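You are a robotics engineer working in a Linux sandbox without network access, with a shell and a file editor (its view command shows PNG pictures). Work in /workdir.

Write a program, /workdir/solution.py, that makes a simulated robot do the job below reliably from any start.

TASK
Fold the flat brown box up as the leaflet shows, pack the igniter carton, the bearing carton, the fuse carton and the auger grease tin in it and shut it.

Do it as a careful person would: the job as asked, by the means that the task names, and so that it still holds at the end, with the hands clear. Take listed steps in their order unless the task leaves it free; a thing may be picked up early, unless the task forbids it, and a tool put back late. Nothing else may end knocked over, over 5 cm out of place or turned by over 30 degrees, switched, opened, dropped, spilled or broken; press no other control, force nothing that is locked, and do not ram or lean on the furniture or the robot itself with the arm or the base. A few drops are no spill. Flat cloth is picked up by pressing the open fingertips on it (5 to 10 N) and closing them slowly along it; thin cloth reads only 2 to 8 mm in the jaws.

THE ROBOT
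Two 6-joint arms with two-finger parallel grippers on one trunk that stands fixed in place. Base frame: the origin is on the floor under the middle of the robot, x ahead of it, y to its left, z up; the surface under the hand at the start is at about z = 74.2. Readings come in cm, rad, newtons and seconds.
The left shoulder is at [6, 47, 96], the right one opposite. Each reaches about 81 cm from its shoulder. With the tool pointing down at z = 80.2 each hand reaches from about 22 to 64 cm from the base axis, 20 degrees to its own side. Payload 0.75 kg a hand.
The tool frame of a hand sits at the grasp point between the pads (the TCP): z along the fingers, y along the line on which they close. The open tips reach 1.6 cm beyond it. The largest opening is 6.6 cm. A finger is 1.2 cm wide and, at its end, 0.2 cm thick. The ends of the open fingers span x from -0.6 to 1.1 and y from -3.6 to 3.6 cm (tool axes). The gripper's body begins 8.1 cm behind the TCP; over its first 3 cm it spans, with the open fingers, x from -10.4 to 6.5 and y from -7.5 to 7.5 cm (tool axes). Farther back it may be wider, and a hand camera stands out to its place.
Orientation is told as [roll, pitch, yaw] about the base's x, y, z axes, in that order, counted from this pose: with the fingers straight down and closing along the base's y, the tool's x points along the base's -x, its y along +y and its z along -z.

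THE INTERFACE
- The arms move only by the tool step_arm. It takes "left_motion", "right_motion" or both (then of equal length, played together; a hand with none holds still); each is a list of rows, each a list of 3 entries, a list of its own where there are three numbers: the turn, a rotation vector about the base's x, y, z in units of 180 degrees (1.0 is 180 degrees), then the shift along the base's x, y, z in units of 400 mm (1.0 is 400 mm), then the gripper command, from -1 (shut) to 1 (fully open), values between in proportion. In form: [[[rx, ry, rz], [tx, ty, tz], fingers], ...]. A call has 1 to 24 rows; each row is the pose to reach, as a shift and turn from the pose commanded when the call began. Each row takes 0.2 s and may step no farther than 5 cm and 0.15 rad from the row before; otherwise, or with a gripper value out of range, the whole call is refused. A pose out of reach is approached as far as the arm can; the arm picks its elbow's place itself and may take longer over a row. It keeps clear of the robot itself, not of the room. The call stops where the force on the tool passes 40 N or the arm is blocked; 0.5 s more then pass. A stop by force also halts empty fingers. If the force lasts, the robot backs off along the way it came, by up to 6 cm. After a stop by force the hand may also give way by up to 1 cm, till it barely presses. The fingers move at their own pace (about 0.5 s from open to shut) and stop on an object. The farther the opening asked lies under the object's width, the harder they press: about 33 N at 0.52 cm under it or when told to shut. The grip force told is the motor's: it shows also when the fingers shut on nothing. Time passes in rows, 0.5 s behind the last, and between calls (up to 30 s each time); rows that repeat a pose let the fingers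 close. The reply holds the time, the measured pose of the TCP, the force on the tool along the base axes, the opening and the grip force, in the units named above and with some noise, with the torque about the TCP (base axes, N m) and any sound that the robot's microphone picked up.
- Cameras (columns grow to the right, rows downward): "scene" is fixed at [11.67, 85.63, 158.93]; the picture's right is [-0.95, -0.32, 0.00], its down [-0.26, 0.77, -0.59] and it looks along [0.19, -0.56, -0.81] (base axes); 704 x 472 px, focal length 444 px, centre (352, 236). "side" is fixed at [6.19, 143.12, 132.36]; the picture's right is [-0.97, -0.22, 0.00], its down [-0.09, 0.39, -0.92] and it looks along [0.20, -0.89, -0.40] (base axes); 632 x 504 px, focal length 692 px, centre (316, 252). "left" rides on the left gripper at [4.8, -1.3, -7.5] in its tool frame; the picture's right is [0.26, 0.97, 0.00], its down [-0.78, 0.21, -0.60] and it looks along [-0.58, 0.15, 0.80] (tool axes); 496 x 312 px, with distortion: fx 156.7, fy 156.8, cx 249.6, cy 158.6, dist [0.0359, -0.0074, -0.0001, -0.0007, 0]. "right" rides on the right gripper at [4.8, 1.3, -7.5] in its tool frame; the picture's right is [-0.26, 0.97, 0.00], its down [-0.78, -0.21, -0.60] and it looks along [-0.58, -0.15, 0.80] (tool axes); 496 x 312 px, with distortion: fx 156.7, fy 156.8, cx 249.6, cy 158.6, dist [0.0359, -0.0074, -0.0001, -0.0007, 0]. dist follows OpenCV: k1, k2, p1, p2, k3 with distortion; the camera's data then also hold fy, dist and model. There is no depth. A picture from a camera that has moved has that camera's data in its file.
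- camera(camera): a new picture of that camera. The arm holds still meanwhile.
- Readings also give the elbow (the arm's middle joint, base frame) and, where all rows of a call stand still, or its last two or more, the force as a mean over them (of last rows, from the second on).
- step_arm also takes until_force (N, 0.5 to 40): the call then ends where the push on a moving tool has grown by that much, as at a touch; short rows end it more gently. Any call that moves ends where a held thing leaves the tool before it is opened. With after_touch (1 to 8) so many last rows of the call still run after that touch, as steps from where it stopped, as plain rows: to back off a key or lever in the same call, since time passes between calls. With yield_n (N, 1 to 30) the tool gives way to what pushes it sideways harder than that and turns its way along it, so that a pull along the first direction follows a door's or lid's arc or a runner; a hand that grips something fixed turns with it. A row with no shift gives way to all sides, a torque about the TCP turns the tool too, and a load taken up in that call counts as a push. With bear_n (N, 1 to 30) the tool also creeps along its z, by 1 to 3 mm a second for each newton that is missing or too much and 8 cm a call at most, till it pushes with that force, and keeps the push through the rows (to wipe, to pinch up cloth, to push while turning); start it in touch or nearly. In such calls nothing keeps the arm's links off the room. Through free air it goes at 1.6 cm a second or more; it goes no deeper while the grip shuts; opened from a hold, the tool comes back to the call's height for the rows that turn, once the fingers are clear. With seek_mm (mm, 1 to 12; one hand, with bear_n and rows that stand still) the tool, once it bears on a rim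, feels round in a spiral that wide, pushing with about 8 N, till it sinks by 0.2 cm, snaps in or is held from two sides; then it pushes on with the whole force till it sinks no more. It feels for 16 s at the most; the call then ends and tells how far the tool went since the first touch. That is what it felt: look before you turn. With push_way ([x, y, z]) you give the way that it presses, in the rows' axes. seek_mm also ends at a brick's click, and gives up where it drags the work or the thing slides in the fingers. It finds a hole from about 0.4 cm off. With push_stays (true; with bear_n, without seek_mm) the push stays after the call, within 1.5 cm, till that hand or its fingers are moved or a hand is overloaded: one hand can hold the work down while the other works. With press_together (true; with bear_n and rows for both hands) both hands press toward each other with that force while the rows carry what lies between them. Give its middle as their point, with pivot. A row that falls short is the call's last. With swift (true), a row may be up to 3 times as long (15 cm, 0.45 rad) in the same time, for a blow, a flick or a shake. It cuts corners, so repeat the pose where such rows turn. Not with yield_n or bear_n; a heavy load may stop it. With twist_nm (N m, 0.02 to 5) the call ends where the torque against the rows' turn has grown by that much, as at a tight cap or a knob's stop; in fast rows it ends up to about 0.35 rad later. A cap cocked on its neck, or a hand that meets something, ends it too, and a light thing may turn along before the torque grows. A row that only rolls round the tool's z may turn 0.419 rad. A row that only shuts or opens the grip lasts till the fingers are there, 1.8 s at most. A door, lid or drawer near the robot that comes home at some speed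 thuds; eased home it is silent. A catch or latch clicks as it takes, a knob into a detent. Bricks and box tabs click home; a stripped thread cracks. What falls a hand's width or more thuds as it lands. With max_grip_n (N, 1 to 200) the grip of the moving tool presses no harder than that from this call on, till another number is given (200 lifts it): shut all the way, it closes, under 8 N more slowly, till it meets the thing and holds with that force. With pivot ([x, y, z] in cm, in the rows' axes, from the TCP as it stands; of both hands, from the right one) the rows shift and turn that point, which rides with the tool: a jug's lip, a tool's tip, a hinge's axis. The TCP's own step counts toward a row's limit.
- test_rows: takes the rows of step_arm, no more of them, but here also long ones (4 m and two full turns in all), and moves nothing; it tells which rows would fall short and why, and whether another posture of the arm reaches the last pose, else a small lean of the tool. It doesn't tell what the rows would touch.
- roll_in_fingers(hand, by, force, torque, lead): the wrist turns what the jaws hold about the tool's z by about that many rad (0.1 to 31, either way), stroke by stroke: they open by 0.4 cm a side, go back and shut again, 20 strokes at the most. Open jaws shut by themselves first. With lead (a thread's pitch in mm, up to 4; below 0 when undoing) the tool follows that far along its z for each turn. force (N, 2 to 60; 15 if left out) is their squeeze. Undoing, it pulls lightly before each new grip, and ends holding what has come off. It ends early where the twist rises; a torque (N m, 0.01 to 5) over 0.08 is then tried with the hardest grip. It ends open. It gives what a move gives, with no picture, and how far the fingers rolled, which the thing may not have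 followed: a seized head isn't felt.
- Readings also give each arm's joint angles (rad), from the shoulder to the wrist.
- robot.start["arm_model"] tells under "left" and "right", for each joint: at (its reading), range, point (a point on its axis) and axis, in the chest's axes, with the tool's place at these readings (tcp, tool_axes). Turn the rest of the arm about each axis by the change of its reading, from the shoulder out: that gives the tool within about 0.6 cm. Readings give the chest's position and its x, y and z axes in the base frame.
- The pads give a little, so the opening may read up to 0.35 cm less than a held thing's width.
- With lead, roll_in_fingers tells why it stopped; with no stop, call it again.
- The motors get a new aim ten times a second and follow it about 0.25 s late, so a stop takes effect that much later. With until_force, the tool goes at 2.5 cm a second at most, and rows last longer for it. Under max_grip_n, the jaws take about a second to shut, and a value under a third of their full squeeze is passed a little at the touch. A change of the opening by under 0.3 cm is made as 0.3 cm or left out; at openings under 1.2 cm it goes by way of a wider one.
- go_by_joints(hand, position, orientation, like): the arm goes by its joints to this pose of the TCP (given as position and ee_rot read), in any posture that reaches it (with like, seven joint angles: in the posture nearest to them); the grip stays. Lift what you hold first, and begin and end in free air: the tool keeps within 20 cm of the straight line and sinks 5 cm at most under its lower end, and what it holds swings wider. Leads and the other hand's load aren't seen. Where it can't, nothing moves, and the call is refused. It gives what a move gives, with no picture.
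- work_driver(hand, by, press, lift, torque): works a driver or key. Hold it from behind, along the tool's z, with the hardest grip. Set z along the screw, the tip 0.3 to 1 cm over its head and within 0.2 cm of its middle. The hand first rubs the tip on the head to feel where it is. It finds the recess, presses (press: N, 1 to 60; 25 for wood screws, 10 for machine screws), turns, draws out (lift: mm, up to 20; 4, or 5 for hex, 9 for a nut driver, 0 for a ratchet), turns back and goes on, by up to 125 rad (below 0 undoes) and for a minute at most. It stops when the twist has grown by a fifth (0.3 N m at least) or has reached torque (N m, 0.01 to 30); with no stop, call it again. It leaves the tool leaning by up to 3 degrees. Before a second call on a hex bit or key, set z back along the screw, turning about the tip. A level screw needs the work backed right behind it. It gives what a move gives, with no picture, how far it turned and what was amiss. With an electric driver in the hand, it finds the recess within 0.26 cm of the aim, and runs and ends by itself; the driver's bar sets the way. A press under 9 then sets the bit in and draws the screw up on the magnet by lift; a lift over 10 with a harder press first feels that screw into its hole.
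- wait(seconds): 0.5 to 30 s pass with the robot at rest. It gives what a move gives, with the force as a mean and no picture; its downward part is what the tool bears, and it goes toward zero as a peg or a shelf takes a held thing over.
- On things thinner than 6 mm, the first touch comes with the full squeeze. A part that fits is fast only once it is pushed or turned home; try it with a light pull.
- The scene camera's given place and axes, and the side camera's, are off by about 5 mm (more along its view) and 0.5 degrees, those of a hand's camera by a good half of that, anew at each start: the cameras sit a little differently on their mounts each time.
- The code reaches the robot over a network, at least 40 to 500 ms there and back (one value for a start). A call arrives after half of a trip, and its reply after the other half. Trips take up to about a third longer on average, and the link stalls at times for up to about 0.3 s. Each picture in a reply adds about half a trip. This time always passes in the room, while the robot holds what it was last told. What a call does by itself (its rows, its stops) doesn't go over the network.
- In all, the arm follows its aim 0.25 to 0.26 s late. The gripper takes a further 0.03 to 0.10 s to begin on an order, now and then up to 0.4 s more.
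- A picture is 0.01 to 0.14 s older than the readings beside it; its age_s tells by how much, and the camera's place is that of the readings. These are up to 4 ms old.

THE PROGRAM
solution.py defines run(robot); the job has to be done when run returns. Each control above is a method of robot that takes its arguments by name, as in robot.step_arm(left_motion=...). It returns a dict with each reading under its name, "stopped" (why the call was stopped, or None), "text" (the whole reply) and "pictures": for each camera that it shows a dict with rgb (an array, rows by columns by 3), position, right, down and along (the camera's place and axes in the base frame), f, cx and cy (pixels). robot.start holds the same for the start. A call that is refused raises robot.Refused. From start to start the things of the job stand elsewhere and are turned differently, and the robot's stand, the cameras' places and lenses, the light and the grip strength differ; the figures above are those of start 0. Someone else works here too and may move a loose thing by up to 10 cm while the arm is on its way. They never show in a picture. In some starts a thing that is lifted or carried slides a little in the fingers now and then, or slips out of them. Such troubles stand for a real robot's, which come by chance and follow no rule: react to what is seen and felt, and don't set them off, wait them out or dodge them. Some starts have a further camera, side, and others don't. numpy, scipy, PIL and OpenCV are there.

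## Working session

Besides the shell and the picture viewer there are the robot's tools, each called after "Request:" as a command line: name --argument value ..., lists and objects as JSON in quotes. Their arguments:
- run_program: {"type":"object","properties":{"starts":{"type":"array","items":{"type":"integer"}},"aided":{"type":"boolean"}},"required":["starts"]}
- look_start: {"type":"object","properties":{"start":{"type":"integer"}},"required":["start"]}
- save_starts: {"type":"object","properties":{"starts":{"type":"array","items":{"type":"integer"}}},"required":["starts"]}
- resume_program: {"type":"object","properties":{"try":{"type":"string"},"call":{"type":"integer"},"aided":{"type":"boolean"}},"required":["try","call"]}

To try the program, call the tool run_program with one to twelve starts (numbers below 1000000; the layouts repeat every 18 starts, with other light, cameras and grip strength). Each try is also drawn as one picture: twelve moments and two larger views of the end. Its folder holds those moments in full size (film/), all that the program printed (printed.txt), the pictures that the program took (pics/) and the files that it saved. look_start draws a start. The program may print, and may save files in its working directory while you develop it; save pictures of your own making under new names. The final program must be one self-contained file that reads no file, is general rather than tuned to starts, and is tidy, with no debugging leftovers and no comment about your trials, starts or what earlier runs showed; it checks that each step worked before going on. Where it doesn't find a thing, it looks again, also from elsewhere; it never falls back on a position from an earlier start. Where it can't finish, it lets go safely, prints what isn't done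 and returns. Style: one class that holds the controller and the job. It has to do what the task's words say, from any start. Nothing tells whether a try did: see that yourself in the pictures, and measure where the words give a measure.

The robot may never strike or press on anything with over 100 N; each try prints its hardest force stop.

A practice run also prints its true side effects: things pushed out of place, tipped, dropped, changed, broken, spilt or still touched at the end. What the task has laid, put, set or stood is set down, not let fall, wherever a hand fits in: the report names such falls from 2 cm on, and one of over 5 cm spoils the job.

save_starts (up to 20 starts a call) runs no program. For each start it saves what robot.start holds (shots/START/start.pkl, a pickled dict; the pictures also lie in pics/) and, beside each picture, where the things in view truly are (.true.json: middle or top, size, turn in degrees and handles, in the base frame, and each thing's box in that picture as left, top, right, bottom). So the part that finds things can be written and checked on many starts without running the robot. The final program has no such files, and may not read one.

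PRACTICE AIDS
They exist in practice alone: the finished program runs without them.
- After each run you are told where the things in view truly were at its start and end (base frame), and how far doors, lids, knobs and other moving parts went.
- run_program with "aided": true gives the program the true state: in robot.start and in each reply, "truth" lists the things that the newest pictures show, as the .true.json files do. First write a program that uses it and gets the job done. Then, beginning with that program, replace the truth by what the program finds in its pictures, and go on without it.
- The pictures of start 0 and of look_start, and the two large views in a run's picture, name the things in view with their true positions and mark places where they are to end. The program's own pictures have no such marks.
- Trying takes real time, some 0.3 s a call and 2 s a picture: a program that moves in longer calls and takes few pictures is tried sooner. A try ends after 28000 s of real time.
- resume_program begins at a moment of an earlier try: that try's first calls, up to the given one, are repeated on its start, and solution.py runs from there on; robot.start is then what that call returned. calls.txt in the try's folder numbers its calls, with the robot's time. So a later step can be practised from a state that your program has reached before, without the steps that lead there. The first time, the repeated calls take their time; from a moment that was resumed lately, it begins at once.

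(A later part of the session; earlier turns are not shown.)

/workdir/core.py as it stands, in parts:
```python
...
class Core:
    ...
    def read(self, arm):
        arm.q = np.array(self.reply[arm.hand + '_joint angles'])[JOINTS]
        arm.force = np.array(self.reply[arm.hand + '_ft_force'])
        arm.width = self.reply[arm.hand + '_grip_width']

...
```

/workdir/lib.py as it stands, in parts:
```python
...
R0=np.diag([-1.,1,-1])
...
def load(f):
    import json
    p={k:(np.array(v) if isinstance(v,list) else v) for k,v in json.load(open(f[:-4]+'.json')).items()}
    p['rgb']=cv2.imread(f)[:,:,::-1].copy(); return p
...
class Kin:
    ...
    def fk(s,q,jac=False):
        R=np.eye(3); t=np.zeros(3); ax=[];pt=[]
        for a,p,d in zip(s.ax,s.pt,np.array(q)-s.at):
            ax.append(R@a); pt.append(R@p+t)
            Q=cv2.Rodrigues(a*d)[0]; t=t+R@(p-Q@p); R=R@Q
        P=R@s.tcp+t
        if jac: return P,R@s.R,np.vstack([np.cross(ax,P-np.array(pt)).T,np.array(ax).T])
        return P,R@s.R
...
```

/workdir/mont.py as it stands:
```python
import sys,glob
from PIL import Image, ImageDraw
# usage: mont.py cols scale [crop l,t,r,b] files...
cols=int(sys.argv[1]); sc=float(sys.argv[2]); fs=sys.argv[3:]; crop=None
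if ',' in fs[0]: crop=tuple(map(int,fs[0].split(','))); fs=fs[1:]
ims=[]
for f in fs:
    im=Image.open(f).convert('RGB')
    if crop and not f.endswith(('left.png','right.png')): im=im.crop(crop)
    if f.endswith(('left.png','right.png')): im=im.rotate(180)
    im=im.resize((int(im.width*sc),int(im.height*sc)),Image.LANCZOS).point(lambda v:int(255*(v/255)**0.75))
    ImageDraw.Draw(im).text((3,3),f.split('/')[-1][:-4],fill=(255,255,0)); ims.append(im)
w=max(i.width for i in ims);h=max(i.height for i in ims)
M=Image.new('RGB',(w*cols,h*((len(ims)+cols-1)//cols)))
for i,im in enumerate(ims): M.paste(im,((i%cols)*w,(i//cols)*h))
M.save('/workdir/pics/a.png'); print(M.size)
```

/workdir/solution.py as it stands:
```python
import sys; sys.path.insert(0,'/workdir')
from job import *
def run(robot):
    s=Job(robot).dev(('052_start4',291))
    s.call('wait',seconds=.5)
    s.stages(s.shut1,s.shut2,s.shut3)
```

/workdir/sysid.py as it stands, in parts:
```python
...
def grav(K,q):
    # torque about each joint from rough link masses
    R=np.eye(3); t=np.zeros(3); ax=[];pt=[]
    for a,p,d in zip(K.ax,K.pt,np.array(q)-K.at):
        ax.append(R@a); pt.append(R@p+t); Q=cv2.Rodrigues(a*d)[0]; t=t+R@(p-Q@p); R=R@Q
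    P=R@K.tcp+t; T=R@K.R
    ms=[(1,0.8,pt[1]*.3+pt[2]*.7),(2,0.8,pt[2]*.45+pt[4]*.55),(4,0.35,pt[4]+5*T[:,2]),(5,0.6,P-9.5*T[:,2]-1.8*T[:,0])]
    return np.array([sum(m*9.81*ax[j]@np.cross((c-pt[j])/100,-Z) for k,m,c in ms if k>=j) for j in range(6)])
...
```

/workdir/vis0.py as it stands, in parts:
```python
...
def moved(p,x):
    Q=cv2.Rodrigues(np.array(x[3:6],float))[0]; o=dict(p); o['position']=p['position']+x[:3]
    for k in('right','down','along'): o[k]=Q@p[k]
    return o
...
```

View /workdir/runs/057_start4/film.png

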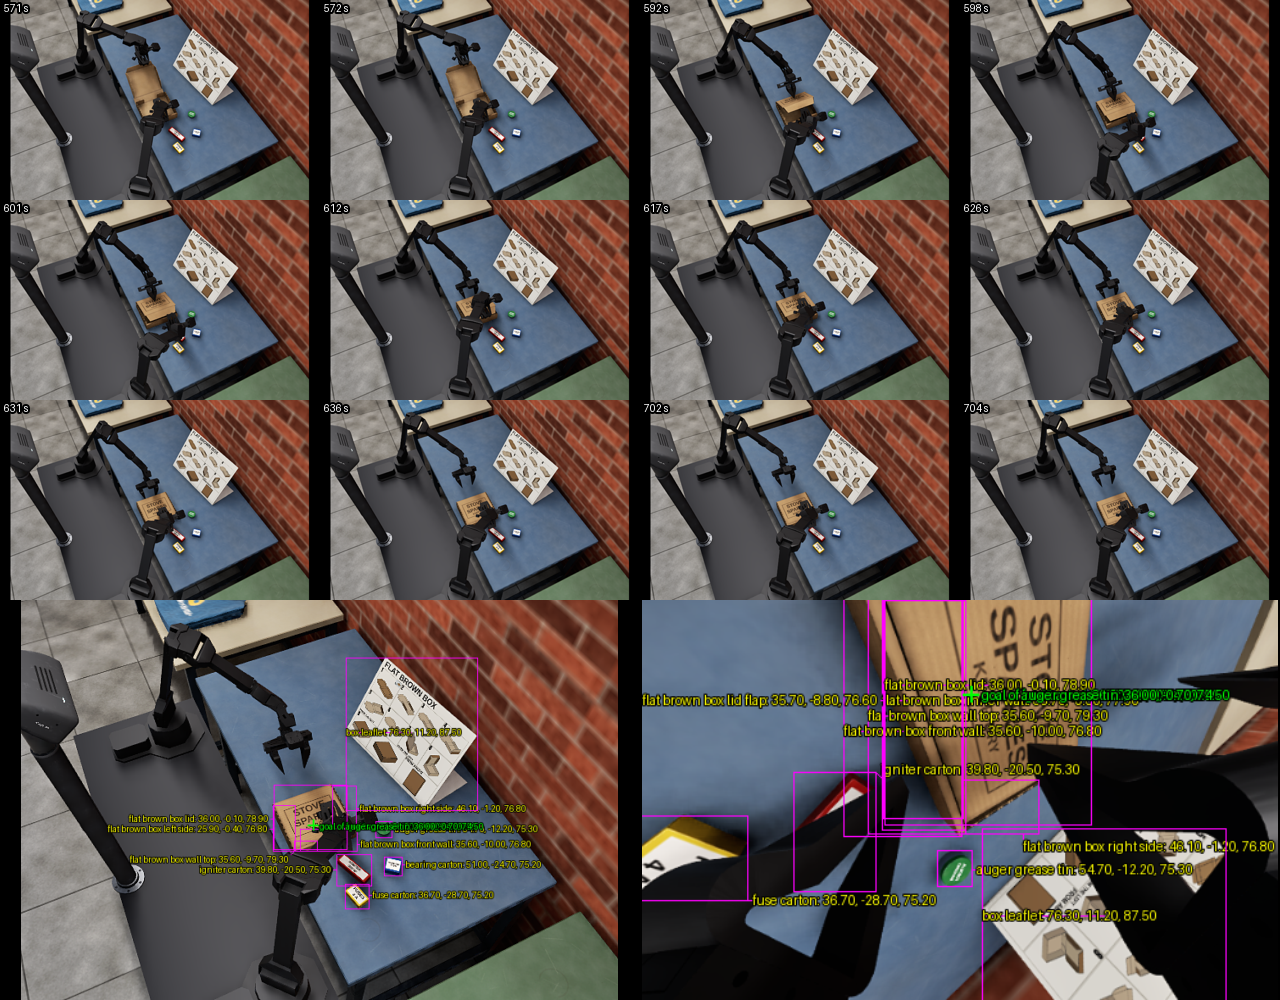

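```bash
cd /workdir && cat lib.py vis0.py cal0.py; grep -h "WT=9\|WT=8[5-9]" runs/04[3-8]*/log.txt | head; cat runs/042*/solution.py; cat shots/4/pics/000_left.json; ls shots/4/pics
```

```text
import numpy as np, cv2, pickle
from scipy.spatial.transform import Rotation as Rot
np.set_printoptions(precision=2,suppress=True,linewidth=200)
R0=np.diag([-1.,1,-1])
A=lambda *a: np.array(a,float)
def unit(v): v=np.array(v,float); return v/np.linalg.norm(v)
def rot(ax,deg): return Rot.from_rotvec(unit(ax)*np.radians(deg)).as_matrix()
X,Y,Z=np.eye(3)
def frame(z,y):
    z=unit(z); y=np.array(y,float); y=unit(y-z*(y@z)); return np.column_stack([np.cross(y,z),y,z])
def framex(z,x):
    z=unit(z); x=np.array(x,float); x=unit(x-z*(x@z)); return np.column_stack([x,np.cross(z,x),z])
class Bot:
    def __init__(s,robot):
        s.r=robot; s.last=robot.start; s.cmd={}; s.g={}; s.log=[]
        for h in('left','right'):
            s.cmd[h]=s.pose(h); s.g[h]=1 if s.last[h+'_grip_width']>3 else -1
    def pose(s,h):
        return np.array(s.last[h+'_position']),Rot.from_euler('xyz',s.last[h+'_ee_rot']).as_matrix()@R0
    def force(s,h): return np.array(s.last[h+'_ft_force'])
    def dense(s,h,way,step,turn):
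        p0,Ra=s.cmd[h]; out=[]
        for p,R in way:
            rv=Rot.from_matrix(R@Ra.T).as_rotvec(); d=np.array(p)-p0
            n=int(max(np.linalg.norm(d)/step,np.linalg.norm(rv)/turn)-1e-6)+1
            out+=[(p0+d*k/n,Rot.from_rotvec(rv*k/n).as_matrix()@Ra) for k in range(1,n+1)]
            p0,Ra=np.array(p,float),R
        return out
    def go(s,left=None,right=None,gl=None,gr=None,step=3,turn=0.13,hold=0,**kw):
        ways={h:s.dense(h,w if isinstance(w,list) else [w],step,turn) for h,w in(('left',left),('right',right)) if w is not None}
        for h,g in(('left',gl),('right',gr)):
            if g is not None:
                s.g[h]=g
                ways.setdefault(h,[s.cmd[h]])
        n=max(len(w) for w in ways.values())+hold
        for h in ways: ways[h]+=[ways[h][-1]]*(n-len(ways[h]))
        for i in range(0,n,24):
            args={}
            for h,w in ways.items():
                p0,Ra=s.cmd[h]
                args[h+'_motion']=[[(Rot.from_matrix(R@Ra.T).as_rotvec()/np.pi).tolist(),((p-p0)/40).tolist(),float(s.g[h])] for p,R in w[i:i+24]]
            s.last=s.r.step_arm(**args,**kw); s.log.append({k:v for k,v in s.last.items() if k!='pictures'})
            for h,w in ways.items(): s.cmd[h]=w[i:i+24][-1]
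            extra=[l for l in s.last['text'].split('\n') if not l.startswith(('left_','right_','chest','clock','left joints','right joints'))]
            if extra: print('   >>',extra)
            if s.last['stopped']:
                print('   STOP',s.last['stopped'])
                for h in ways: s.cmd[h]=s.pose(h)
                break
        return s.last
    def show(s,h,tag=''):
        p,R=s.pose(h); c,Rc=s.cmd[h]
        print(f"{tag} t={s.last['clock']} {h[0]} p={p} err={p-c} rerr={np.degrees(Rot.from_matrix(R@Rc.T).as_rotvec()).round(1)} F={s.force(h)} w={s.last[h+'_grip_width']}")
    def cam(s,c):
        r=s.r.camera(camera=c); s.lastcam=r
        return r['pictures'][c]
    def truth(s,r=None):
        r=r or s.last
        return {t['name'].replace('flat brown box ','').replace('flat brown box','box'):t for t in r['truth']}
    def angles(s,r=None):
        t=s.truth(r)
        o={n:v['now'] for n,v in t.items() if 'now' in v and abs(v['now'])>0.5}
        if 'box' in t: o['box']=(t['box']['centre'],t['box']['yaw'],t['box']['tilt'])
        return o
def proj(p,W):
    d=np.asarray(W,float)-p['position']; z=d@p['along']; x=d@p['right']/z; y=d@p['down']/z
    if 'dist' in p:
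        k1,k2,p1,p2,k3=p['dist']; r=np.minimum(x*x+y*y,5); q=1+k1*r+k2*r*r+k3*r**3
        x,y=x*q+2*p1*x*y+p2*(r+2*x*x),y*q+p1*(r+2*y*y)+2*p2*x*y
    return np.stack([x*p['f']+p['cx'],y*p.get('fy',p['f'])+p['cy']],-1)
def load(f):
    import json
    p={k:(np.array(v) if isinstance(v,list) else v) for k,v in json.load(open(f[:-4]+'.json')).items()}
    p['rgb']=cv2.imread(f)[:,:,::-1].copy(); return p
def warp(p,W):
    uv=proj(p,W).astype('f4'); return cv2.remap(p['rgb'],uv[...,0],uv[...,1],cv2.INTER_CUBIC)
def ik(h,p,R):
    """returns reach (cm, max 60.6), joint angles approx, elbow"""
    S=A(6,47 if h=='left' else -47,96); W=np.array(p)-19.97*R[:,2]; d=W-S
    az=np.arctan2(d[1],d[0]); r=np.hypot(d[0],d[1]); D=np.linalg.norm(d)
    c=np.clip((30.6**2+D*D-30.02**2)/(2*30.6*D),-1,1); e=np.arctan2(d[2],r)+np.arccos(c)
    rad=A(np.cos(az),np.sin(az),0); El=S+30.6*(np.cos(e)*rad+np.sin(e)*Z)
    f=unit(W-El); n=np.cross(Z,rad); up=np.cross(f,n); z=R[:,2]
    j5=np.arccos(np.clip(f@z,-1,1)); j4=np.arctan2(z@n,-z@up)
    ax=unit(np.cross(f,z)); j6=np.arctan2(np.cross(ax,R[:,1])@z,ax@R[:,1])
    return dict(D=round(D,1),j4=round(np.degrees(j4)),j5=round(np.degrees(j5)),j6=round(np.degrees(j6)),W=W.round(1),El=El.round(1))
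def tool(yaw,tx=0,ty=0):
    """tool turned by yaw, then leaned so that it points tx deg toward +x and ty toward +y"""
    z=unit([np.tan(np.radians(tx)),np.tan(np.radians(ty)),-1]); y=rot(Z,yaw)@Y
    return framex(z,rot(Z,yaw)@-X) if abs(y[1])>0.7 else frame(z,y)
def tip(p,R,y=0): return (np.array(p,float)-R@A(0,y,1.6),R)
class Kin:
    def __init__(s,m,chest=(0,0,96)):
        k=[0,1,3,4,5,6]; s.k=k
        s.at=np.array(m['at'])[k]; s.pt=np.array(m['point'])[k]+chest; s.ax=np.array([unit(m['axis'][i]) for i in k])
        s.tcp=np.array(m['tcp'])+chest; s.R=Rot.from_matrix(np.array(m['tool_axes']).T).as_matrix(); s.range=np.array(m['range'])[k]
    def fk(s,q,jac=False):
        R=np.eye(3); t=np.zeros(3); ax=[];pt=[]
        for a,p,d in zip(s.ax,s.pt,np.array(q)-s.at):
            ax.append(R@a); pt.append(R@p+t)
            Q=cv2.Rodrigues(a*d)[0]; t=t+R@(p-Q@p); R=R@Q
        P=R@s.tcp+t
        if jac: return P,R@s.R,np.vstack([np.cross(ax,P-np.array(pt)).T,np.array(ax).T])
        return P,R@s.R
    def ik(s,p,R,q):
        q=np.array(q,float)
        for _ in range(60):
            P,Q,J=s.fk(q,True); e=np.r_[p-P,20*cv2.Rodrigues(R@Q.T)[0].ravel()]; J=J*np.array([1,1,1,20,20,20])[:,None]
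            if np.abs(e).max()<1e-3: break
            d=np.linalg.solve(J.T@J+0.05*np.eye(6),J.T@e); q+=d*min(1,0.3/np.abs(d).max())
        return q
from lib import *
from scipy.optimize import least_squares
from scipy.ndimage import map_coordinates
HALF=[(0,-19.3),(3.8,-19.3),(4.1,-19.6),(7.0,-19.6),(7.3,-19.3),(9.5,-19.3),(9.8,-14.75),None,(10.45,-14.7),(13.9,-14.7),(14.93,-13.0),(14.93,-8.8),(15.08,-8.8),(15.08,8.8),(14.93,8.8),(14.93,13),(13.9,14.4),(10.45,14.4),None,(11.0,15.2),(12.5,16.9),(13.8,19.3),(13.8,29.1),(9.9,30.6),None,(9.1,31.4),(8.1,35.4),(0,35.4)]
def samples(half=HALF,step=0.5):
    P=[];N=[]
    for a,b in zip(half[:-1],half[1:]):
        if a is None or b is None: continue
        a=A(*a);b=A(*b); L=np.linalg.norm(b-a)
        if L<0.8: continue
        t=(b-a)/L
        for s in np.linspace(0.25,L-0.25,int(L/step)+1):
            for m in(1,-1): P.append([m*(a+t*s)[0],(a+t*s)[1],0.3]); N.append([m*t[1],-t[0],0])
    return np.array(P),np.array(N)
def moved(p,x):
    Q=cv2.Rodrigues(np.array(x[3:6],float))[0]; o=dict(p); o['position']=p['position']+x[:3]
    for k in('right','down','along'): o[k]=Q@p[k]
    return o
def fit(p,P,N,prior=(1.5,0.06),x=None,ranges=(22,14,8,4,3)):
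    im=cv2.GaussianBlur(p['rgb'].astype('f4'),(0,0),0.7); sc=im[...,0]-im[...,2]*0.5; tan=(im[...,0]-im[...,2])/(im.sum(2)+30); dark=im.max(2)
    H,Wd=sc.shape; x=np.zeros(6) if x is None else x
    for r in ranges:
        c=moved(p,x); uv=proj(c,P); T=np.cross(Z,N); tg=proj(c,P+0.1*T)-uv; tg/=np.linalg.norm(tg,axis=1)[:,None]; n=np.c_[tg[:,1],-tg[:,0]]; n*=np.sign(((proj(c,P+0.1*N)-uv)*n).sum(1))[:,None]
        s=np.arange(-r-4,r+4.1,0.5); pts=uv[:,None]+s[None,:,None]*n[:,None]
        g=lambda I: map_coordinates(I,[pts[...,1]-.5,pts[...,0]-.5],order=1,cval=np.nan)
        a,t,dk=g(sc),g(tan),g(dark)
        gr=a[:,7:-9]-a[:,9:-7]; good=(t[:,4:-12]>0.07)&(t[:,16:]<0.0)&(dk[:,16:]>35)&(dk[:,4:-12]>60)
        gr=np.where(good&np.isfinite(gr),gr,0); i=gr.argmax(1); k=np.arange(len(i)); ok=(gr[k,i]>8)&((P-c['position'])@c['along']>2)&(i>0)&(i<gr.shape[1]-1)
        i=np.clip(i,1,gr.shape[1]-2); l,m,rr=gr[k,i-1],gr[k,i],gr[k,i+1]; off=np.where((l>0)&(rr>0),0.25*(l-rr)/(l-2*m+rr-1e-6),0)
        tgt=uv+(s[8:-8][i]+off)[:,None]*n
        f=lambda x: np.r_[((proj(moved(p,x),P[ok])-tgt[ok])*n[ok]).sum(1),x[:3]/prior[0],x[3:]/prior[1]]
        o=least_squares(f,x,loss='cauchy',f_scale=max(0.5,r/5)); x=o.x
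    e=o.fun[:-6]
    return x,ok.sum(),np.median(np.abs(e)),np.sqrt(np.diag(np.linalg.inv(o.jac.T@o.jac)))*0.5
if __name__=='__main__':
    st,data=pickle.load(open('runs/005_start4/data.pkl','rb'))
    c=A(36.32,9.42,74.2); B=rot(Z,3.45); P,N=samples(); P=c+P@B.T; N=N@B.T
    out=[]; S=24; u,v=np.meshgrid(np.arange(-17,17,1/S),np.arange(37,-21,-1/S)); Wp=c+np.stack([u,v,0*u+0.3],-1)@B.T; acc=np.zeros(u.shape+(3,)); wt=np.zeros(u.shape)+1e-12
    for h,cmd,r,p in data:
        if p is None: continue
        x,n,e,sd=fit(p,P,N); R=Rot.from_euler('xyz',r[h+'_ee_rot']).as_matrix()@R0; t=np.array(r[h+'_position'])+1.6*R[:,2]
        Q=cv2.Rodrigues(x[3:])[0]; dt=p['position']+x[:3]+Q@(t-p['position'])-t
        if len(out)%3==0: print(h[0],n,round(e,2),'tip',dt,'rot',np.degrees(x[3:]).round(1),'sd',sd[:3].max().round(2),np.degrees(sd[3:].max()).round(1),'q',np.degrees(r[h+'_joint angles']).round(0)[[0,1,3,4,5,6]])
        out.append((h,r,p,x,n,e,sd))
        if e<0.5 and n>60:
            m=moved(p,x); m['cx']-=.5; m['cy']-=.5; im=warp(m,Wp).astype(float); d=Wp-m['position']; w=(d@m['along']>1)*(cv2.erode(im.max(2),np.ones((15,15)))>25)*(15/np.linalg.norm(d,axis=2))**8
            acc+=im*w[...,None]; wt+=w
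    pickle.dump(out,open('fits.pkl','wb'))
    im=(acc/wt[...,None]).astype('u1')
    for a,b in zip(HALF[:-1],HALF[1:]):
        if a and b: cv2.line(im,(int((a[0]+17)*S),int((37-a[1])*S)),(int((b[0]+17)*S),int((37-b[1])*S)),(255,0,0))
    cv2.imwrite('pics/a.png',np.rot90(im)[:,:,::-1])
from vis0 import *
exec(open('sysid.py').read().split('pan=[]')[0].split("'rb'))")[1])
st,data=pickle.load(open('runs/005_start4/data.pkl','rb')); F=pickle.load(open('fits.pkl','rb'))
for h in('left','right'):
    K=Kin(st['arm_model'][h]); alld=[d for d in data if d[0]==h]
    qa=np.array([np.array(d[2][h+'_joint angles'])[K.k] for d in alld]); S=[];s=np.zeros(6)
    for i in range(len(qa)):
        s=np.clip(s+(qa[i]-qa[i-1])/0.004,-1,1) if i else s
        S.append(s)
    S=[s for s,d in zip(S,alld) if d[3] is not None]
    D=[f+(s,) for f,s in zip([f for f in F if f[0]==h],S) if f[4]>40 and f[5]<0.3]
    q=np.array([np.array(d[1][h+'_joint angles'])[K.k] for d in D]); G=np.array([grav(K,a) for a in q])
    def res(x,use,full=False):
        o=[]
        for d,a,g in zip(D,q,G):
            p=d[2]; C=np.column_stack([p['right'],p['down'],p['along']]); P,R=K.fk(a); mp=R.T@(p['position']-P); mR=R.T@C
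            P2,R2=K.fk(a+np.radians(x[:6]+x[12:18]*g*('g' in use)+x[18:24]*d[7]*('b' in use)+x[27:33]*np.tanh(g/0.03)*('s' in use)))
            cp=P2+R2@(mp+x[6:9])+x[24:27]*('o' in use); cR=R2@cv2.Rodrigues(np.radians(x[9:12]))[0]@mR
            m=moved(p,d[3]); Cm=np.column_stack([m['right'],m['down'],m['along']])
            e=np.r_[cp-m['position'],cv2.Rodrigues(cR@Cm.T)[0].ravel()]
            o.append(np.r_[e[:3],np.degrees(e[3:])] if full else e/(d[6]+[.05,.05,.05,.002,.002,.002]))
        return np.array(o) if full else np.r_[np.ravel(o),x/np.r_[[4]*6,[.4]*3,[1]*3,[1,.3,.5,3,3,3],[1]*6,[1]*3,[1]*6]]
    for use in('','o','og','ogb','ogbs'):
        x=least_squares(res,np.zeros(33),args=(use,),loss='soft_l1').x; r=res(x,use,True)
        print(h,use,len(D),'med',np.median(np.abs(r),0)*1.48,'\n   off',x[:6],'mount',x[6:12],'\n   g',x[12:18],'back',x[18:24],'base',x[24:27],'sg',x[27:])
#266 48 l tip=[ 0.1 -1.4 16.9] e=[0.1 0.3 1.8] F=[-9. 19. 16.] w=5.07 BW=85 FW=91 IW=94 LLW=61 LF=-9 RLW=62 WT=85 box=36.5,-2.3,74.7/-2/2
#268 54 l tip=[ 0.4 -2.2 15.4] e=[0.4 0.5 1.5] F=[-11.  24.  14.] w=4.82 BW=88 FW=89 IW=92 LLW=48 L=50 LF=-16 RLW=48 WT=87 box=36.7,-2.4,74.4/-2/0
#269  l tip=[ 1.  -2.7 15.4] e=[0.4 0.5 1.5] F=[0. 2. 7.] w=4.94 IW=90 WT=90 box=37.3,-2.9,74.3/-2/0
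import sys; sys.path.insert(0,'/workdir')
from job import *
def run(robot):
    s=Job(robot).dev(('036_start4',137))
    def A(t): s.log(t,[s.ang(n) for n in('front wall','wall top','inner wall')],s.arms['right'].width,s.reply.get('right_grip_force')); s.show('right')
    def seat():
        s.call('wait',seconds=1); s.sync()
        def at(grip,z=2.2,P=0,dv=0,lean=0): return s.spot((0,-8.8+dv,z),tool(0,lean),grip=grip,push=(0,0,-P))
        s.approach(right=at(2.5),gaps=(5.5,2,0),height=7)
        for w in (.95,.85,.75,.6):
            s.move(right=at(w),dwell=4); A(w)
            s.move(right=at(w,1,P=14),dwell=3,step=.3); A('down')
            s.move(right=at(2.5,1),dwell=3); s.move(right=at(2.5),free=['right']); A('open')
            if s.ang('wall top')>80: break
        s.move(right=at(2.5,8)); s.call('wait',seconds=30); A('w')
    s.stages(seat)
{"position": [29.95, 5.36, 110.46], "right": [-0.2556, 0.9667, 0.0134], "down": [0.7816, 0.1984, 0.5915], "along": [0.5691, 0.1618, -0.8062], "f": 156.7, "cx": 249.6, "cy": 158.6, "fy": 156.8, "dist": [0.0359, -0.0074, -0.0001, -0.0007, 0], "model": "radial", "age_s": 0.032}000_left.json
000_left.png
000_left.true.json
000_right.json
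000_right.png
000_right.true.json
000_scene.json
000_scene.png
000_scene.true.json
000_side.json
000_side.png
000_side.true.json
```

```bash
cd /workdir && python3 mont.py 5 0.55 $(for i in 0 1 2 3 4 5 6 7 8 9 10 11 12 13 14 15 16 17 22 27; do echo shots/$i/pics/000_scene.png; done)
```

```text
(1935, 1036)
```

View /workdir/pics/a.png

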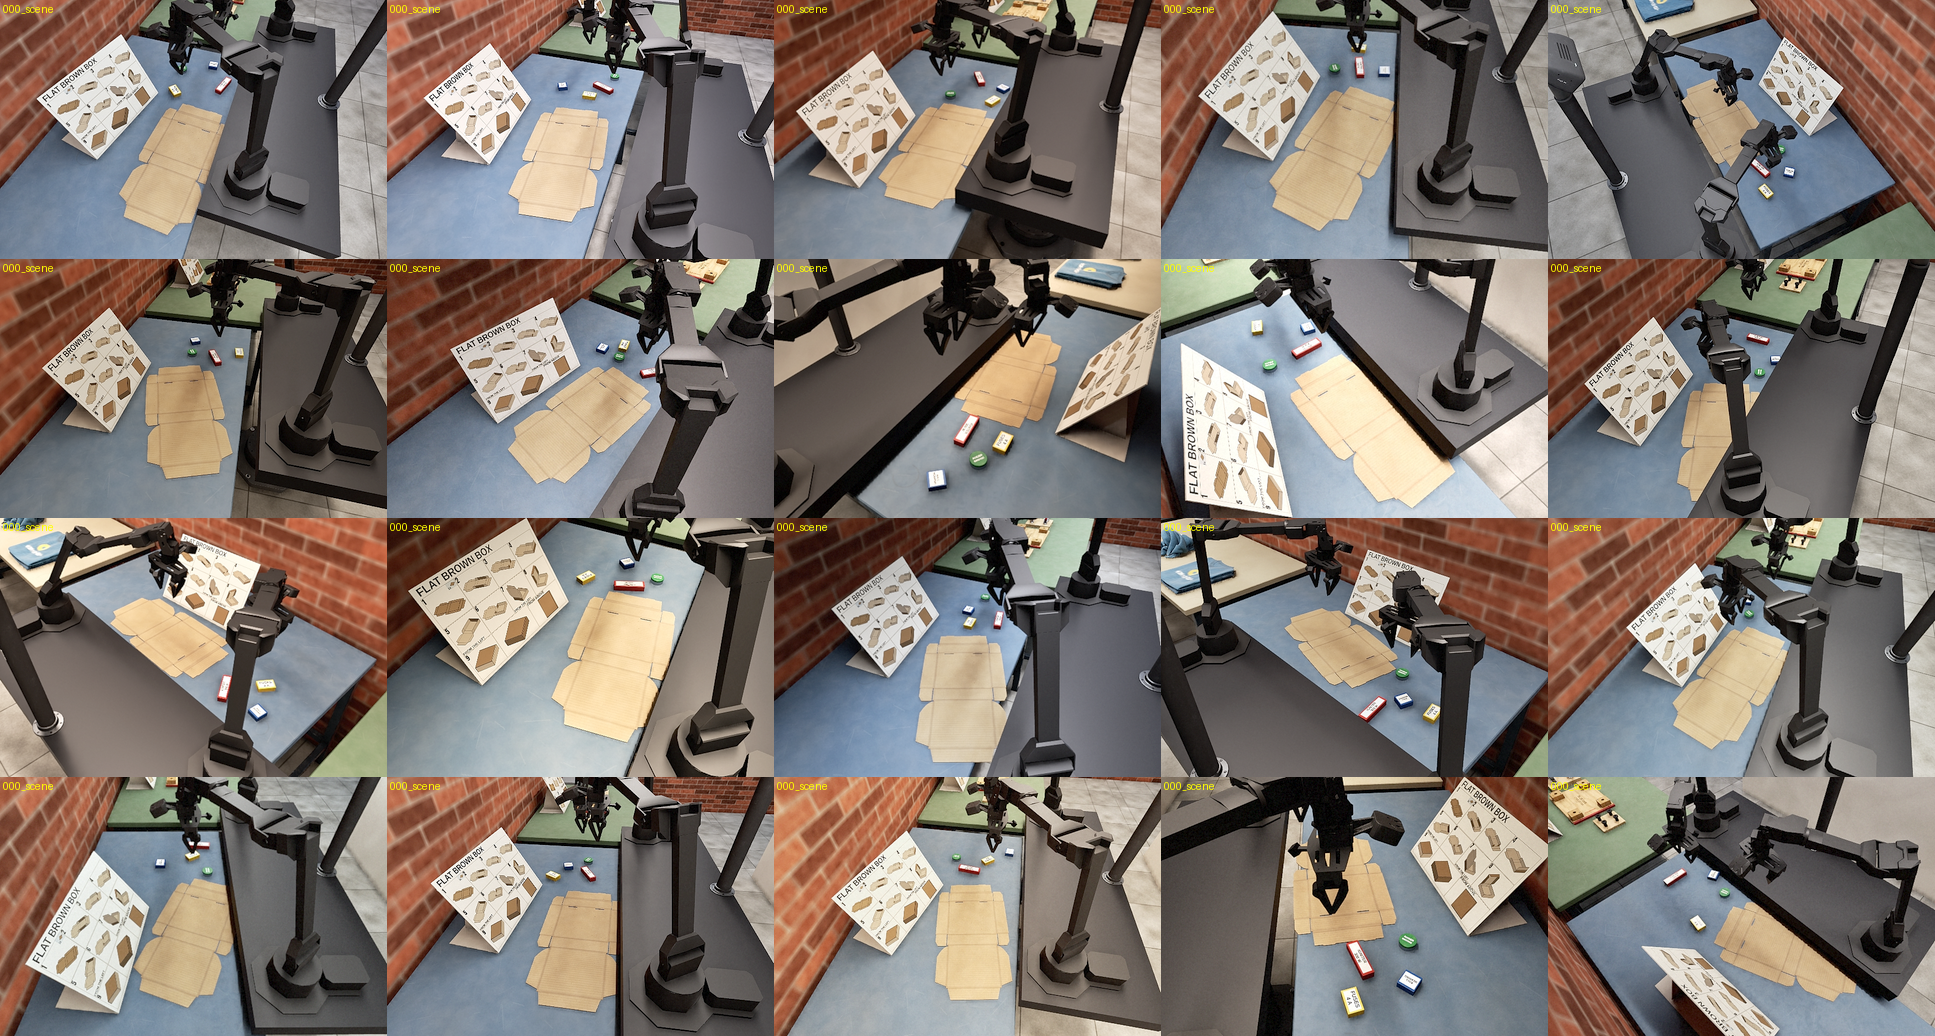

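```bash
cd /workdir && python3 cal0.py; cat runs/005*/solution.py | head -50; sed -n 1,12p sysid.py | cut -c1-300
```

```text
left  36 med [0.11 0.14 0.11 0.35 0.2  0.22] 
   off [-0.71 -1.05  1.49  1.74 -1.4  -4.18] mount [ 0.09 -0.43 -0.32 -0.15  0.47  0.31] 
   g [0. 0. 0. 0. 0. 0.] back [0. 0. 0. 0. 0. 0.] base [0. 0. 0.] sg [0. 0. 0. 0. 0. 0.]
left o 36 med [0.1  0.15 0.09 0.22 0.19 0.21] 
   off [-1.26 -0.71  0.93  1.8  -1.01 -4.62] mount [ 0.06 -0.47 -0.41 -0.14  0.44  0.36] 
   g [ 0. -0.  0.  0.  0.  0.] back [ 0. -0. -0.  0.  0.  0.] base [-0.49 -0.13 -0.09] sg [0. 0. 0. 0. 0. 0.]
left og 36 med [0.1  0.16 0.09 0.23 0.19 0.22] 
   off [-1.19 -0.74  0.37  1.77 -1.08 -4.55] mount [ 0.05 -0.46 -0.41 -0.16  0.45  0.36] 
   g [-0.   -0.01  0.18 -0.28  0.02 -0.57] back [ 0.  0.  0.  0. -0. -0.] base [-0.43 -0.13 -0.1 ] sg [0. 0. 0. 0. 0. 0.]
left ogb 36 med [0.1  0.16 0.09 0.25 0.19 0.16] 
   off [-1.21 -0.72  0.39  1.76 -1.1  -4.55] mount [ 0.06 -0.46 -0.41 -0.16  0.45  0.36] 
   g [-0.   -0.01  0.17 -0.44  0.07 -0.56] back [-0.   -0.02 -0.02 -0.04 -0.01 -0.08] base [-0.44 -0.14 -0.09] sg [0. 0. 0. 0. 0. 0.]
left ogbs 36 med [0.1  0.16 0.09 0.26 0.17 0.17] 
   off [-1.18 -0.7   0.4   1.75 -1.09 -4.52] mount [ 0.06 -0.45 -0.41 -0.16  0.45  0.36] 
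   g [-0.   -0.01  0.17 -0.52  0.21 -0.45] back [-0.   -0.02 -0.02 -0.04 -0.   -0.08] base [-0.41 -0.13 -0.09] sg [-0.   -0.04  0.03  0.01 -0.05 -0.01]
right  36 med [0.26 0.25 0.21 0.23 0.55 0.35] 
   off [ 1.81  0.86 -0.55 -4.82 -0.06  2.84] mount [-0.23 -0.15  0.   -0.1   0.51  0.24] 
   g [0. 0. 0. 0. 0. 0.] back [0. 0. 0. 0. 0. 0.] base [0. 0. 0.] sg [0. 0. 0. 0. 0. 0.]
right o 36 med [0.27 0.24 0.19 0.23 0.55 0.34] 
   off [ 1.64  0.18  0.12 -4.77 -0.06  2.65] mount [-0.22 -0.16 -0.07 -0.11  0.51  0.23] 
   g [-0.  0. -0. -0.  0.  0.] back [ 0.  0.  0. -0.  0.  0.] base [-0.02  0.3  -0.37] sg [0. 0. 0. 0. 0. 0.]
right og 36 med [0.24 0.24 0.19 0.26 0.28 0.31] 
   off [ 1.72  0.22  0.22 -4.47  0.02  2.61] mount [-0.22 -0.18 -0.13  0.02  0.53  0.24] 
   g [ 0.    0.   -0.12 -2.24  0.97  0.69] back [-0.  0.  0. -0. -0. -0.] base [ 0.03  0.19 -0.58] sg [0. 0. 0. 0. 0. 0.]
right ogb 36 med [0.25 0.24 0.2  0.3  0.28 0.29] 
   off [ 1.71  0.1  -0.13 -4.45 -0.03  2.59] mount [-0.22 -0.19 -0.14  0.04  0.5   0.24] 
   g [ 0.    0.01 -0.05 -2.23  1.28  0.79] back [-0.    0.01  0.07 -0.01  0.08 -0.01] base [ 0.02  0.2  -0.61] sg [0. 0. 0. 0. 0. 0.]
right ogbs 36 med [0.24 0.24 0.2  0.29 0.27 0.31] 
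   off [ 1.76  0.09 -0.12 -4.45 -0.09  2.62] mount [-0.22 -0.19 -0.14  0.05  0.5   0.24] 
   g [-0.    0.01 -0.06 -2.29  1.19 -0.39] back [-0.    0.01  0.07 -0.02  0.07 -0.03] base [ 0.05  0.17 -0.65] sg [-0.    0.01 -0.01 -0.    0.15  0.11]
import sys; sys.path.insert(0,'/workdir')
from lib import *
def run(robot):
    b=Bot(robot); rng=np.random.default_rng(0); data=[]
    t=b.truth()['box']; c=np.array(t['centre'])
    K={h:Kin(robot.start['arm_model'][h]) for h in('left','right')}
    b.go(right=(A(34,-30,100),R0))
    for h,sg in(('left',-1),('right',1)):
        if h=='right': b.go(left=(A(34,40,100),R0))
        for i in range(12):
            while True:
                yaw=rng.uniform(-100,100); R=tool(0,rng.uniform(-15,25),sg*rng.uniform(0,40))@rot(Z,-yaw)
                p=A(rng.uniform(28,46),rng.uniform(-5,12),rng.uniform(83,90)); k=ik(h,p,R)
                if k['D']<58 and k['j5']>25 and abs(k['j6'])<160 and abs(k['j4'])<80: break
            b.go(**{h:(p,R)},hold=2); data.append((h,b.cmd[h],b.log[-1],b.cam(h)))
            for j in range(6):
                d=rng.normal(size=3)*rng.choice([0.3,1]); Q=Rot.from_rotvec(rng.normal(size=3)*rng.choice([0,0.03])).as_matrix()
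                b.go(**{h:(p+d,Q@R)},hold=2,step=0.7); data.append((h,b.cmd[h],b.log[-1],b.cam(h) if j%3==2 else None))
    pickle.dump((robot.start,data),open('data.pkl','wb'))
from lib import *; from plot import scatter
from scipy.optimize import least_squares
st,data=pickle.load(open('runs/005_start4/data.pkl','rb'))
def grav(K,q):
    # torque about each joint from rough link masses
    R=np.eye(3); t=np.zeros(3); ax=[];pt=[]
    for a,p,d in zip(K.ax,K.pt,np.array(q)-K.at):
        ax.append(R@a); pt.append(R@p+t); Q=cv2.Rodrigues(a*d)[0]; t=t+R@(p-Q@p); R=R@Q
    P=R@K.tcp+t; T=R@K.R
    ms=[(1,0.8,pt[1]*.3+pt[2]*.7),(2,0.8,pt[2]*.45+pt[4]*.55),(4,0.35,pt[4]+5*T[:,2]),(5,0.6,P-9.5*T[:,2]-1.8*T[:,0])]
    return np.array([sum(m*9.81*ax[j]@np.cross((c-pt[j])/100,-Z) for k,m,c in ms if k>=j) for j in range(6)])
pan=[]
```

```bash
cd /workdir && cat > cal1.py <<'EOF'
from vis0 import *
exec(open('sysid.py').read().split('pan=[]')[0].split("'rb'))")[1])
st,data=pickle.load(open('runs/005_start4/data.pkl','rb')); F=pickle.load(open('fits.pkl','rb'))
import copy
for h in('left','right'):
    K=Kin(st['arm_model'][h])
    D=[f for f in F if f[0]==h and f[4]>40 and f[5]<0.3]
    q=np.array([np.array(d[1][h+'_joint angles'])[K.k] for d in D]); G=np.array([grav(K,a) for a in q])
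    # read pose vs model pose
    E=[]
    for d,a in zip(D,q):
        P,R=K.fk(a); r=d[1]; Rr=Rot.from_euler('xyz',r[h+'_ee_rot']).as_matrix()@R0; p=d[2]; C=np.column_stack([p['right'],p['down'],p['along']])
        E.append(np.r_[np.array(r[h+'_position'])-P,np.degrees(Rot.from_matrix(Rr@R.T).as_rotvec()),R.T@(p['position']-P),Rr.T@(p['position']-r[h+'_position']),p['age_s']])
    E=np.array(E); print(h,'read-model mean',E.mean(0),'\n sd',E.std(0))
    M=np.mean([K.fk(a)[1].T@np.column_stack([d[2][k] for k in('right','down','along')]) for d,a in zip(D,q)],0); M=Rot.from_matrix(M).as_matrix(); mp=E[:,6:9].mean(0)
    def res(x,use,idx,full=False):
        o=[]
        for i in idx:
            d,a,g=D[i],q[i],G[i]; p=d[2]
            P2,R2=K.fk(a+np.radians(x[:6]+x[12:18]*g*('g' in use)+x[18:24]*(a-q.mean(0))*('k' in use)+x[27:33]*np.tanh(g/0.03)*('s' in use)+('e' in use)*(x[33:39]*np.sin(a)+x[39:45]*np.cos(a))+('f' in use)*(x[45:51]*np.sin(2*a)+x[51:57]*np.cos(2*a))))
            cp=P2+R2@(mp+x[6:9])+x[24:27]*('o' in use); cR=R2@cv2.Rodrigues(np.radians(x[9:12]))[0]@M
            m=moved(p,d[3]); Cm=np.column_stack([m['right'],m['down'],m['along']])
            w=cv2.Rodrigues(cR@Cm.T)[0].ravel(); e=np.r_[cp-m['position'],w]
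            o.append(np.r_[e[:3]+np.cross(w,P2+1.6*R2[:,2]-cp),np.degrees(e[3:])] if full else e/(d[6]+[.05,.05,.05,.002,.002,.002]))
        return np.array(o) if full else np.r_[np.ravel(o),x/np.r_[[4]*6,[.4]*3,[1]*3,[1,.3,.5,3,3,3],[1.5]*6,[1]*3,[1]*6,[1.5]*12,[1]*12]]
    for use in('','o','g','k','s','e','f','ks','es','kg','eg','efgs'):
        I=np.arange(len(D)); x=least_squares(res,np.zeros(57),args=(use,I),loss='soft_l1').x; r=res(x,use,I,True)
        cv=np.vstack([res(least_squares(res,x,args=(use,I[(I//3)%4!=k]),loss='soft_l1',max_nfev=6).x,use,I[(I//3)%4==k],True) for k in range(4)])
        print(h,use.ljust(5),'fit',np.median(np.abs(r),0)*1.48,'cv',np.median(np.abs(cv),0)*1.48,*[(k,x[a:b]) for k,a,b in(('k',18,24),('s',27,33),('g',12,18),('e',33,45)) if k in use and len(use)<3],flush=True)
EOF
timeout 550 python3 cal1.py
```

```text
left read-model mean [ 0.    0.   -0.02  0.01  0.    0.    4.83 -1.31 -7.24  4.83 -1.32 -7.26  0.04] 
 sd [0.04 0.03 0.04 0.06 0.07 0.07 0.05 0.07 0.03 0.04 0.06 0.02 0.01]
left       fit [0.12 0.1  0.1  0.3  0.25 0.22] cv [0.17 0.13 0.15 0.32 0.41 0.22]
left o     fit [0.11 0.09 0.09 0.26 0.21 0.19] cv [0.21 0.12 0.17 0.4  0.29 0.27]
left g     fit [0.15 0.09 0.1  0.31 0.22 0.21] cv [0.15 0.11 0.18 0.38 0.42 0.21] ('g', array([ 0.  , -0.03,  0.49, -0.14, -0.11, -1.44]))
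left k     fit [0.15 0.1  0.11 0.31 0.21 0.17] cv [0.18 0.13 0.2  0.35 0.37 0.29] ('k', array([-0.43, -0.4 , -0.42, -0.07,  0.01, -0.11]))
left s     fit [0.15 0.09 0.1  0.33 0.21 0.24] cv [0.2  0.13 0.16 0.35 0.42 0.23] ('s', array([-0.  , -0.05,  0.08, -0.01, -0.1 , -0.12]))
left e     fit [0.12 0.1  0.08 0.29 0.22 0.19] cv [0.18 0.11 0.16 0.35 0.38 0.28] ('e', array([-0.23,  0.18,  1.17,  0.02,  0.19, -0.19,  0.31,  0.5 ,  0.32,  0.39,  0.23, -0.07]))
left f     fit [0.11 0.1  0.09 0.27 0.22 0.17] cv [0.24 0.17 0.19 0.34 0.5  0.3 ]
left ks    fit [0.14 0.08 0.11 0.33 0.19 0.25] cv [0.16 0.14 0.2  0.49 0.33 0.48] ('k', array([-0.37, -0.44, -0.42,  0.18, -0.17, -0.15])) ('s', array([-0.  , -0.05,  0.08,  0.05, -0.14, -0.18]))
left es    fit [0.12 0.09 0.09 0.29 0.2  0.21] cv [0.12 0.13 0.18 0.42 0.33 0.32] ('s', array([-0.  , -0.09,  0.03,  0.1 , -0.12, -0.05])) ('e', array([-0.24,  0.2 ,  1.03,  0.37,  0.21, -0.2 ,  0.34,  0.64,  0.35,  0.55,  0.43, -0.02]))
left kg    fit [0.15 0.07 0.08 0.3  0.25 0.2 ] cv [0.21 0.14 0.17 0.41 0.34 0.33] ('k', array([-0.36, -1.2 ,  0.17, -0.04,  0.25, -0.12])) ('g', array([ 0.  ,  0.21,  0.33, -0.01,  0.16, -1.66]))
left eg    fit [0.13 0.09 0.08 0.28 0.23 0.17] cv [0.21 0.14 0.17 0.37 0.39 0.31] ('g', array([-0.  ,  0.05,  0.53,  0.67, -0.21, -0.51])) ('e', array([-0.23,  0.2 ,  1.08,  0.28,  0.19, -0.22,  0.27,  0.72, -0.23,  0.45,  0.08, -0.04]))
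left efgs  fit [0.11 0.09 0.08 0.3  0.22 0.21] cv [0.29 0.2  0.19 0.59 0.47 0.39]
right read-model mean [-0.    0.01  0.    0.01 -0.01  0.    4.79  1.28 -7.46  4.79  1.28 -7.46  0.04] 
 sd [0.03 0.03 0.04 0.07 0.06 0.06 0.04 0.06 0.03 0.02 0.06 0.02 0.01]
right       fit [0.21 0.14 0.25 0.27 0.55 0.39] cv [0.25 0.14 0.28 0.3  0.71 0.42]
right o     fit [0.21 0.1  0.24 0.28 0.56 0.37] cv [0.26 0.16 0.28 0.33 0.78 0.42]
right g     fit [0.21 0.14 0.22 0.25 0.33 0.3 ] cv [0.3  0.15 0.32 0.44 0.51 0.36] ('g', array([-0.  , -0.03, -0.11, -2.  ,  1.16,  0.39]))
right k     fit [0.23 0.12 0.21 0.32 0.33 0.3 ] cv [0.39 0.11 0.32 0.49 0.58 0.45] ('k', array([-0.14, -0.29, -0.05,  1.22, -0.35, -0.06]))
right s     fit [0.21 0.14 0.23 0.29 0.42 0.36] cv [0.37 0.13 0.26 0.35 0.52 0.48] ('s', array([-0.  ,  0.05, -0.04, -0.27,  0.19, -0.  ]))
right e     fit [0.25 0.12 0.21 0.33 0.35 0.27] cv [0.38 0.1  0.3  0.49 0.67 0.48] ('e', array([ 0.49,  0.18,  0.29,  1.29, -0.67,  0.06,  0.49,  0.69,  0.11, -0.96, -0.13,  0.16]))
right f     fit [0.26 0.12 0.19 0.36 0.44 0.23] cv [0.35 0.16 0.27 0.5  0.67 0.38]
right ks    fit [0.24 0.11 0.22 0.29 0.43 0.31] cv [0.43 0.1  0.32 0.5  0.56 0.52] ('k', array([-0.2 , -0.32, -0.04,  0.86, -0.31, -0.12])) ('s', array([ 0.  ,  0.05, -0.04, -0.1 ,  0.38,  0.12]))
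right es    fit [0.24 0.12 0.21 0.31 0.44 0.29] cv [0.43 0.11 0.3  0.45 0.68 0.55] ('s', array([-0.  ,  0.02, -0.05, -0.12,  0.44,  0.17])) ('e', array([ 0.4 ,  0.12,  0.23,  0.9 , -0.76,  0.01,  0.52,  0.66,  0.07, -1.05, -0.27,  0.26]))
right kg    fit [0.23 0.15 0.23 0.28 0.3  0.27] cv [0.37 0.17 0.32 0.48 0.48 0.4 ] ('k', array([-0.2 , -0.39,  0.22,  0.47,  0.52, -0.06])) ('g', array([ 0.  ,  0.05, -0.15, -1.36,  1.91,  0.78]))
right eg    fit [0.24 0.15 0.22 0.29 0.29 0.32] cv [0.37 0.17 0.3  0.48 0.49 0.43] ('g', array([ 0.  ,  0.04, -0.18, -1.68,  1.85,  1.03])) ('e', array([ 0.39,  0.06,  0.35,  0.35,  0.09,  0.14,  0.51,  0.67, -0.08, -0.93, -0.58,  0.2 ]))
right efgs  fit [0.25 0.16 0.19 0.24 0.31 0.31] cv [0.4  0.2  0.29 0.51 0.55 0.56]
```

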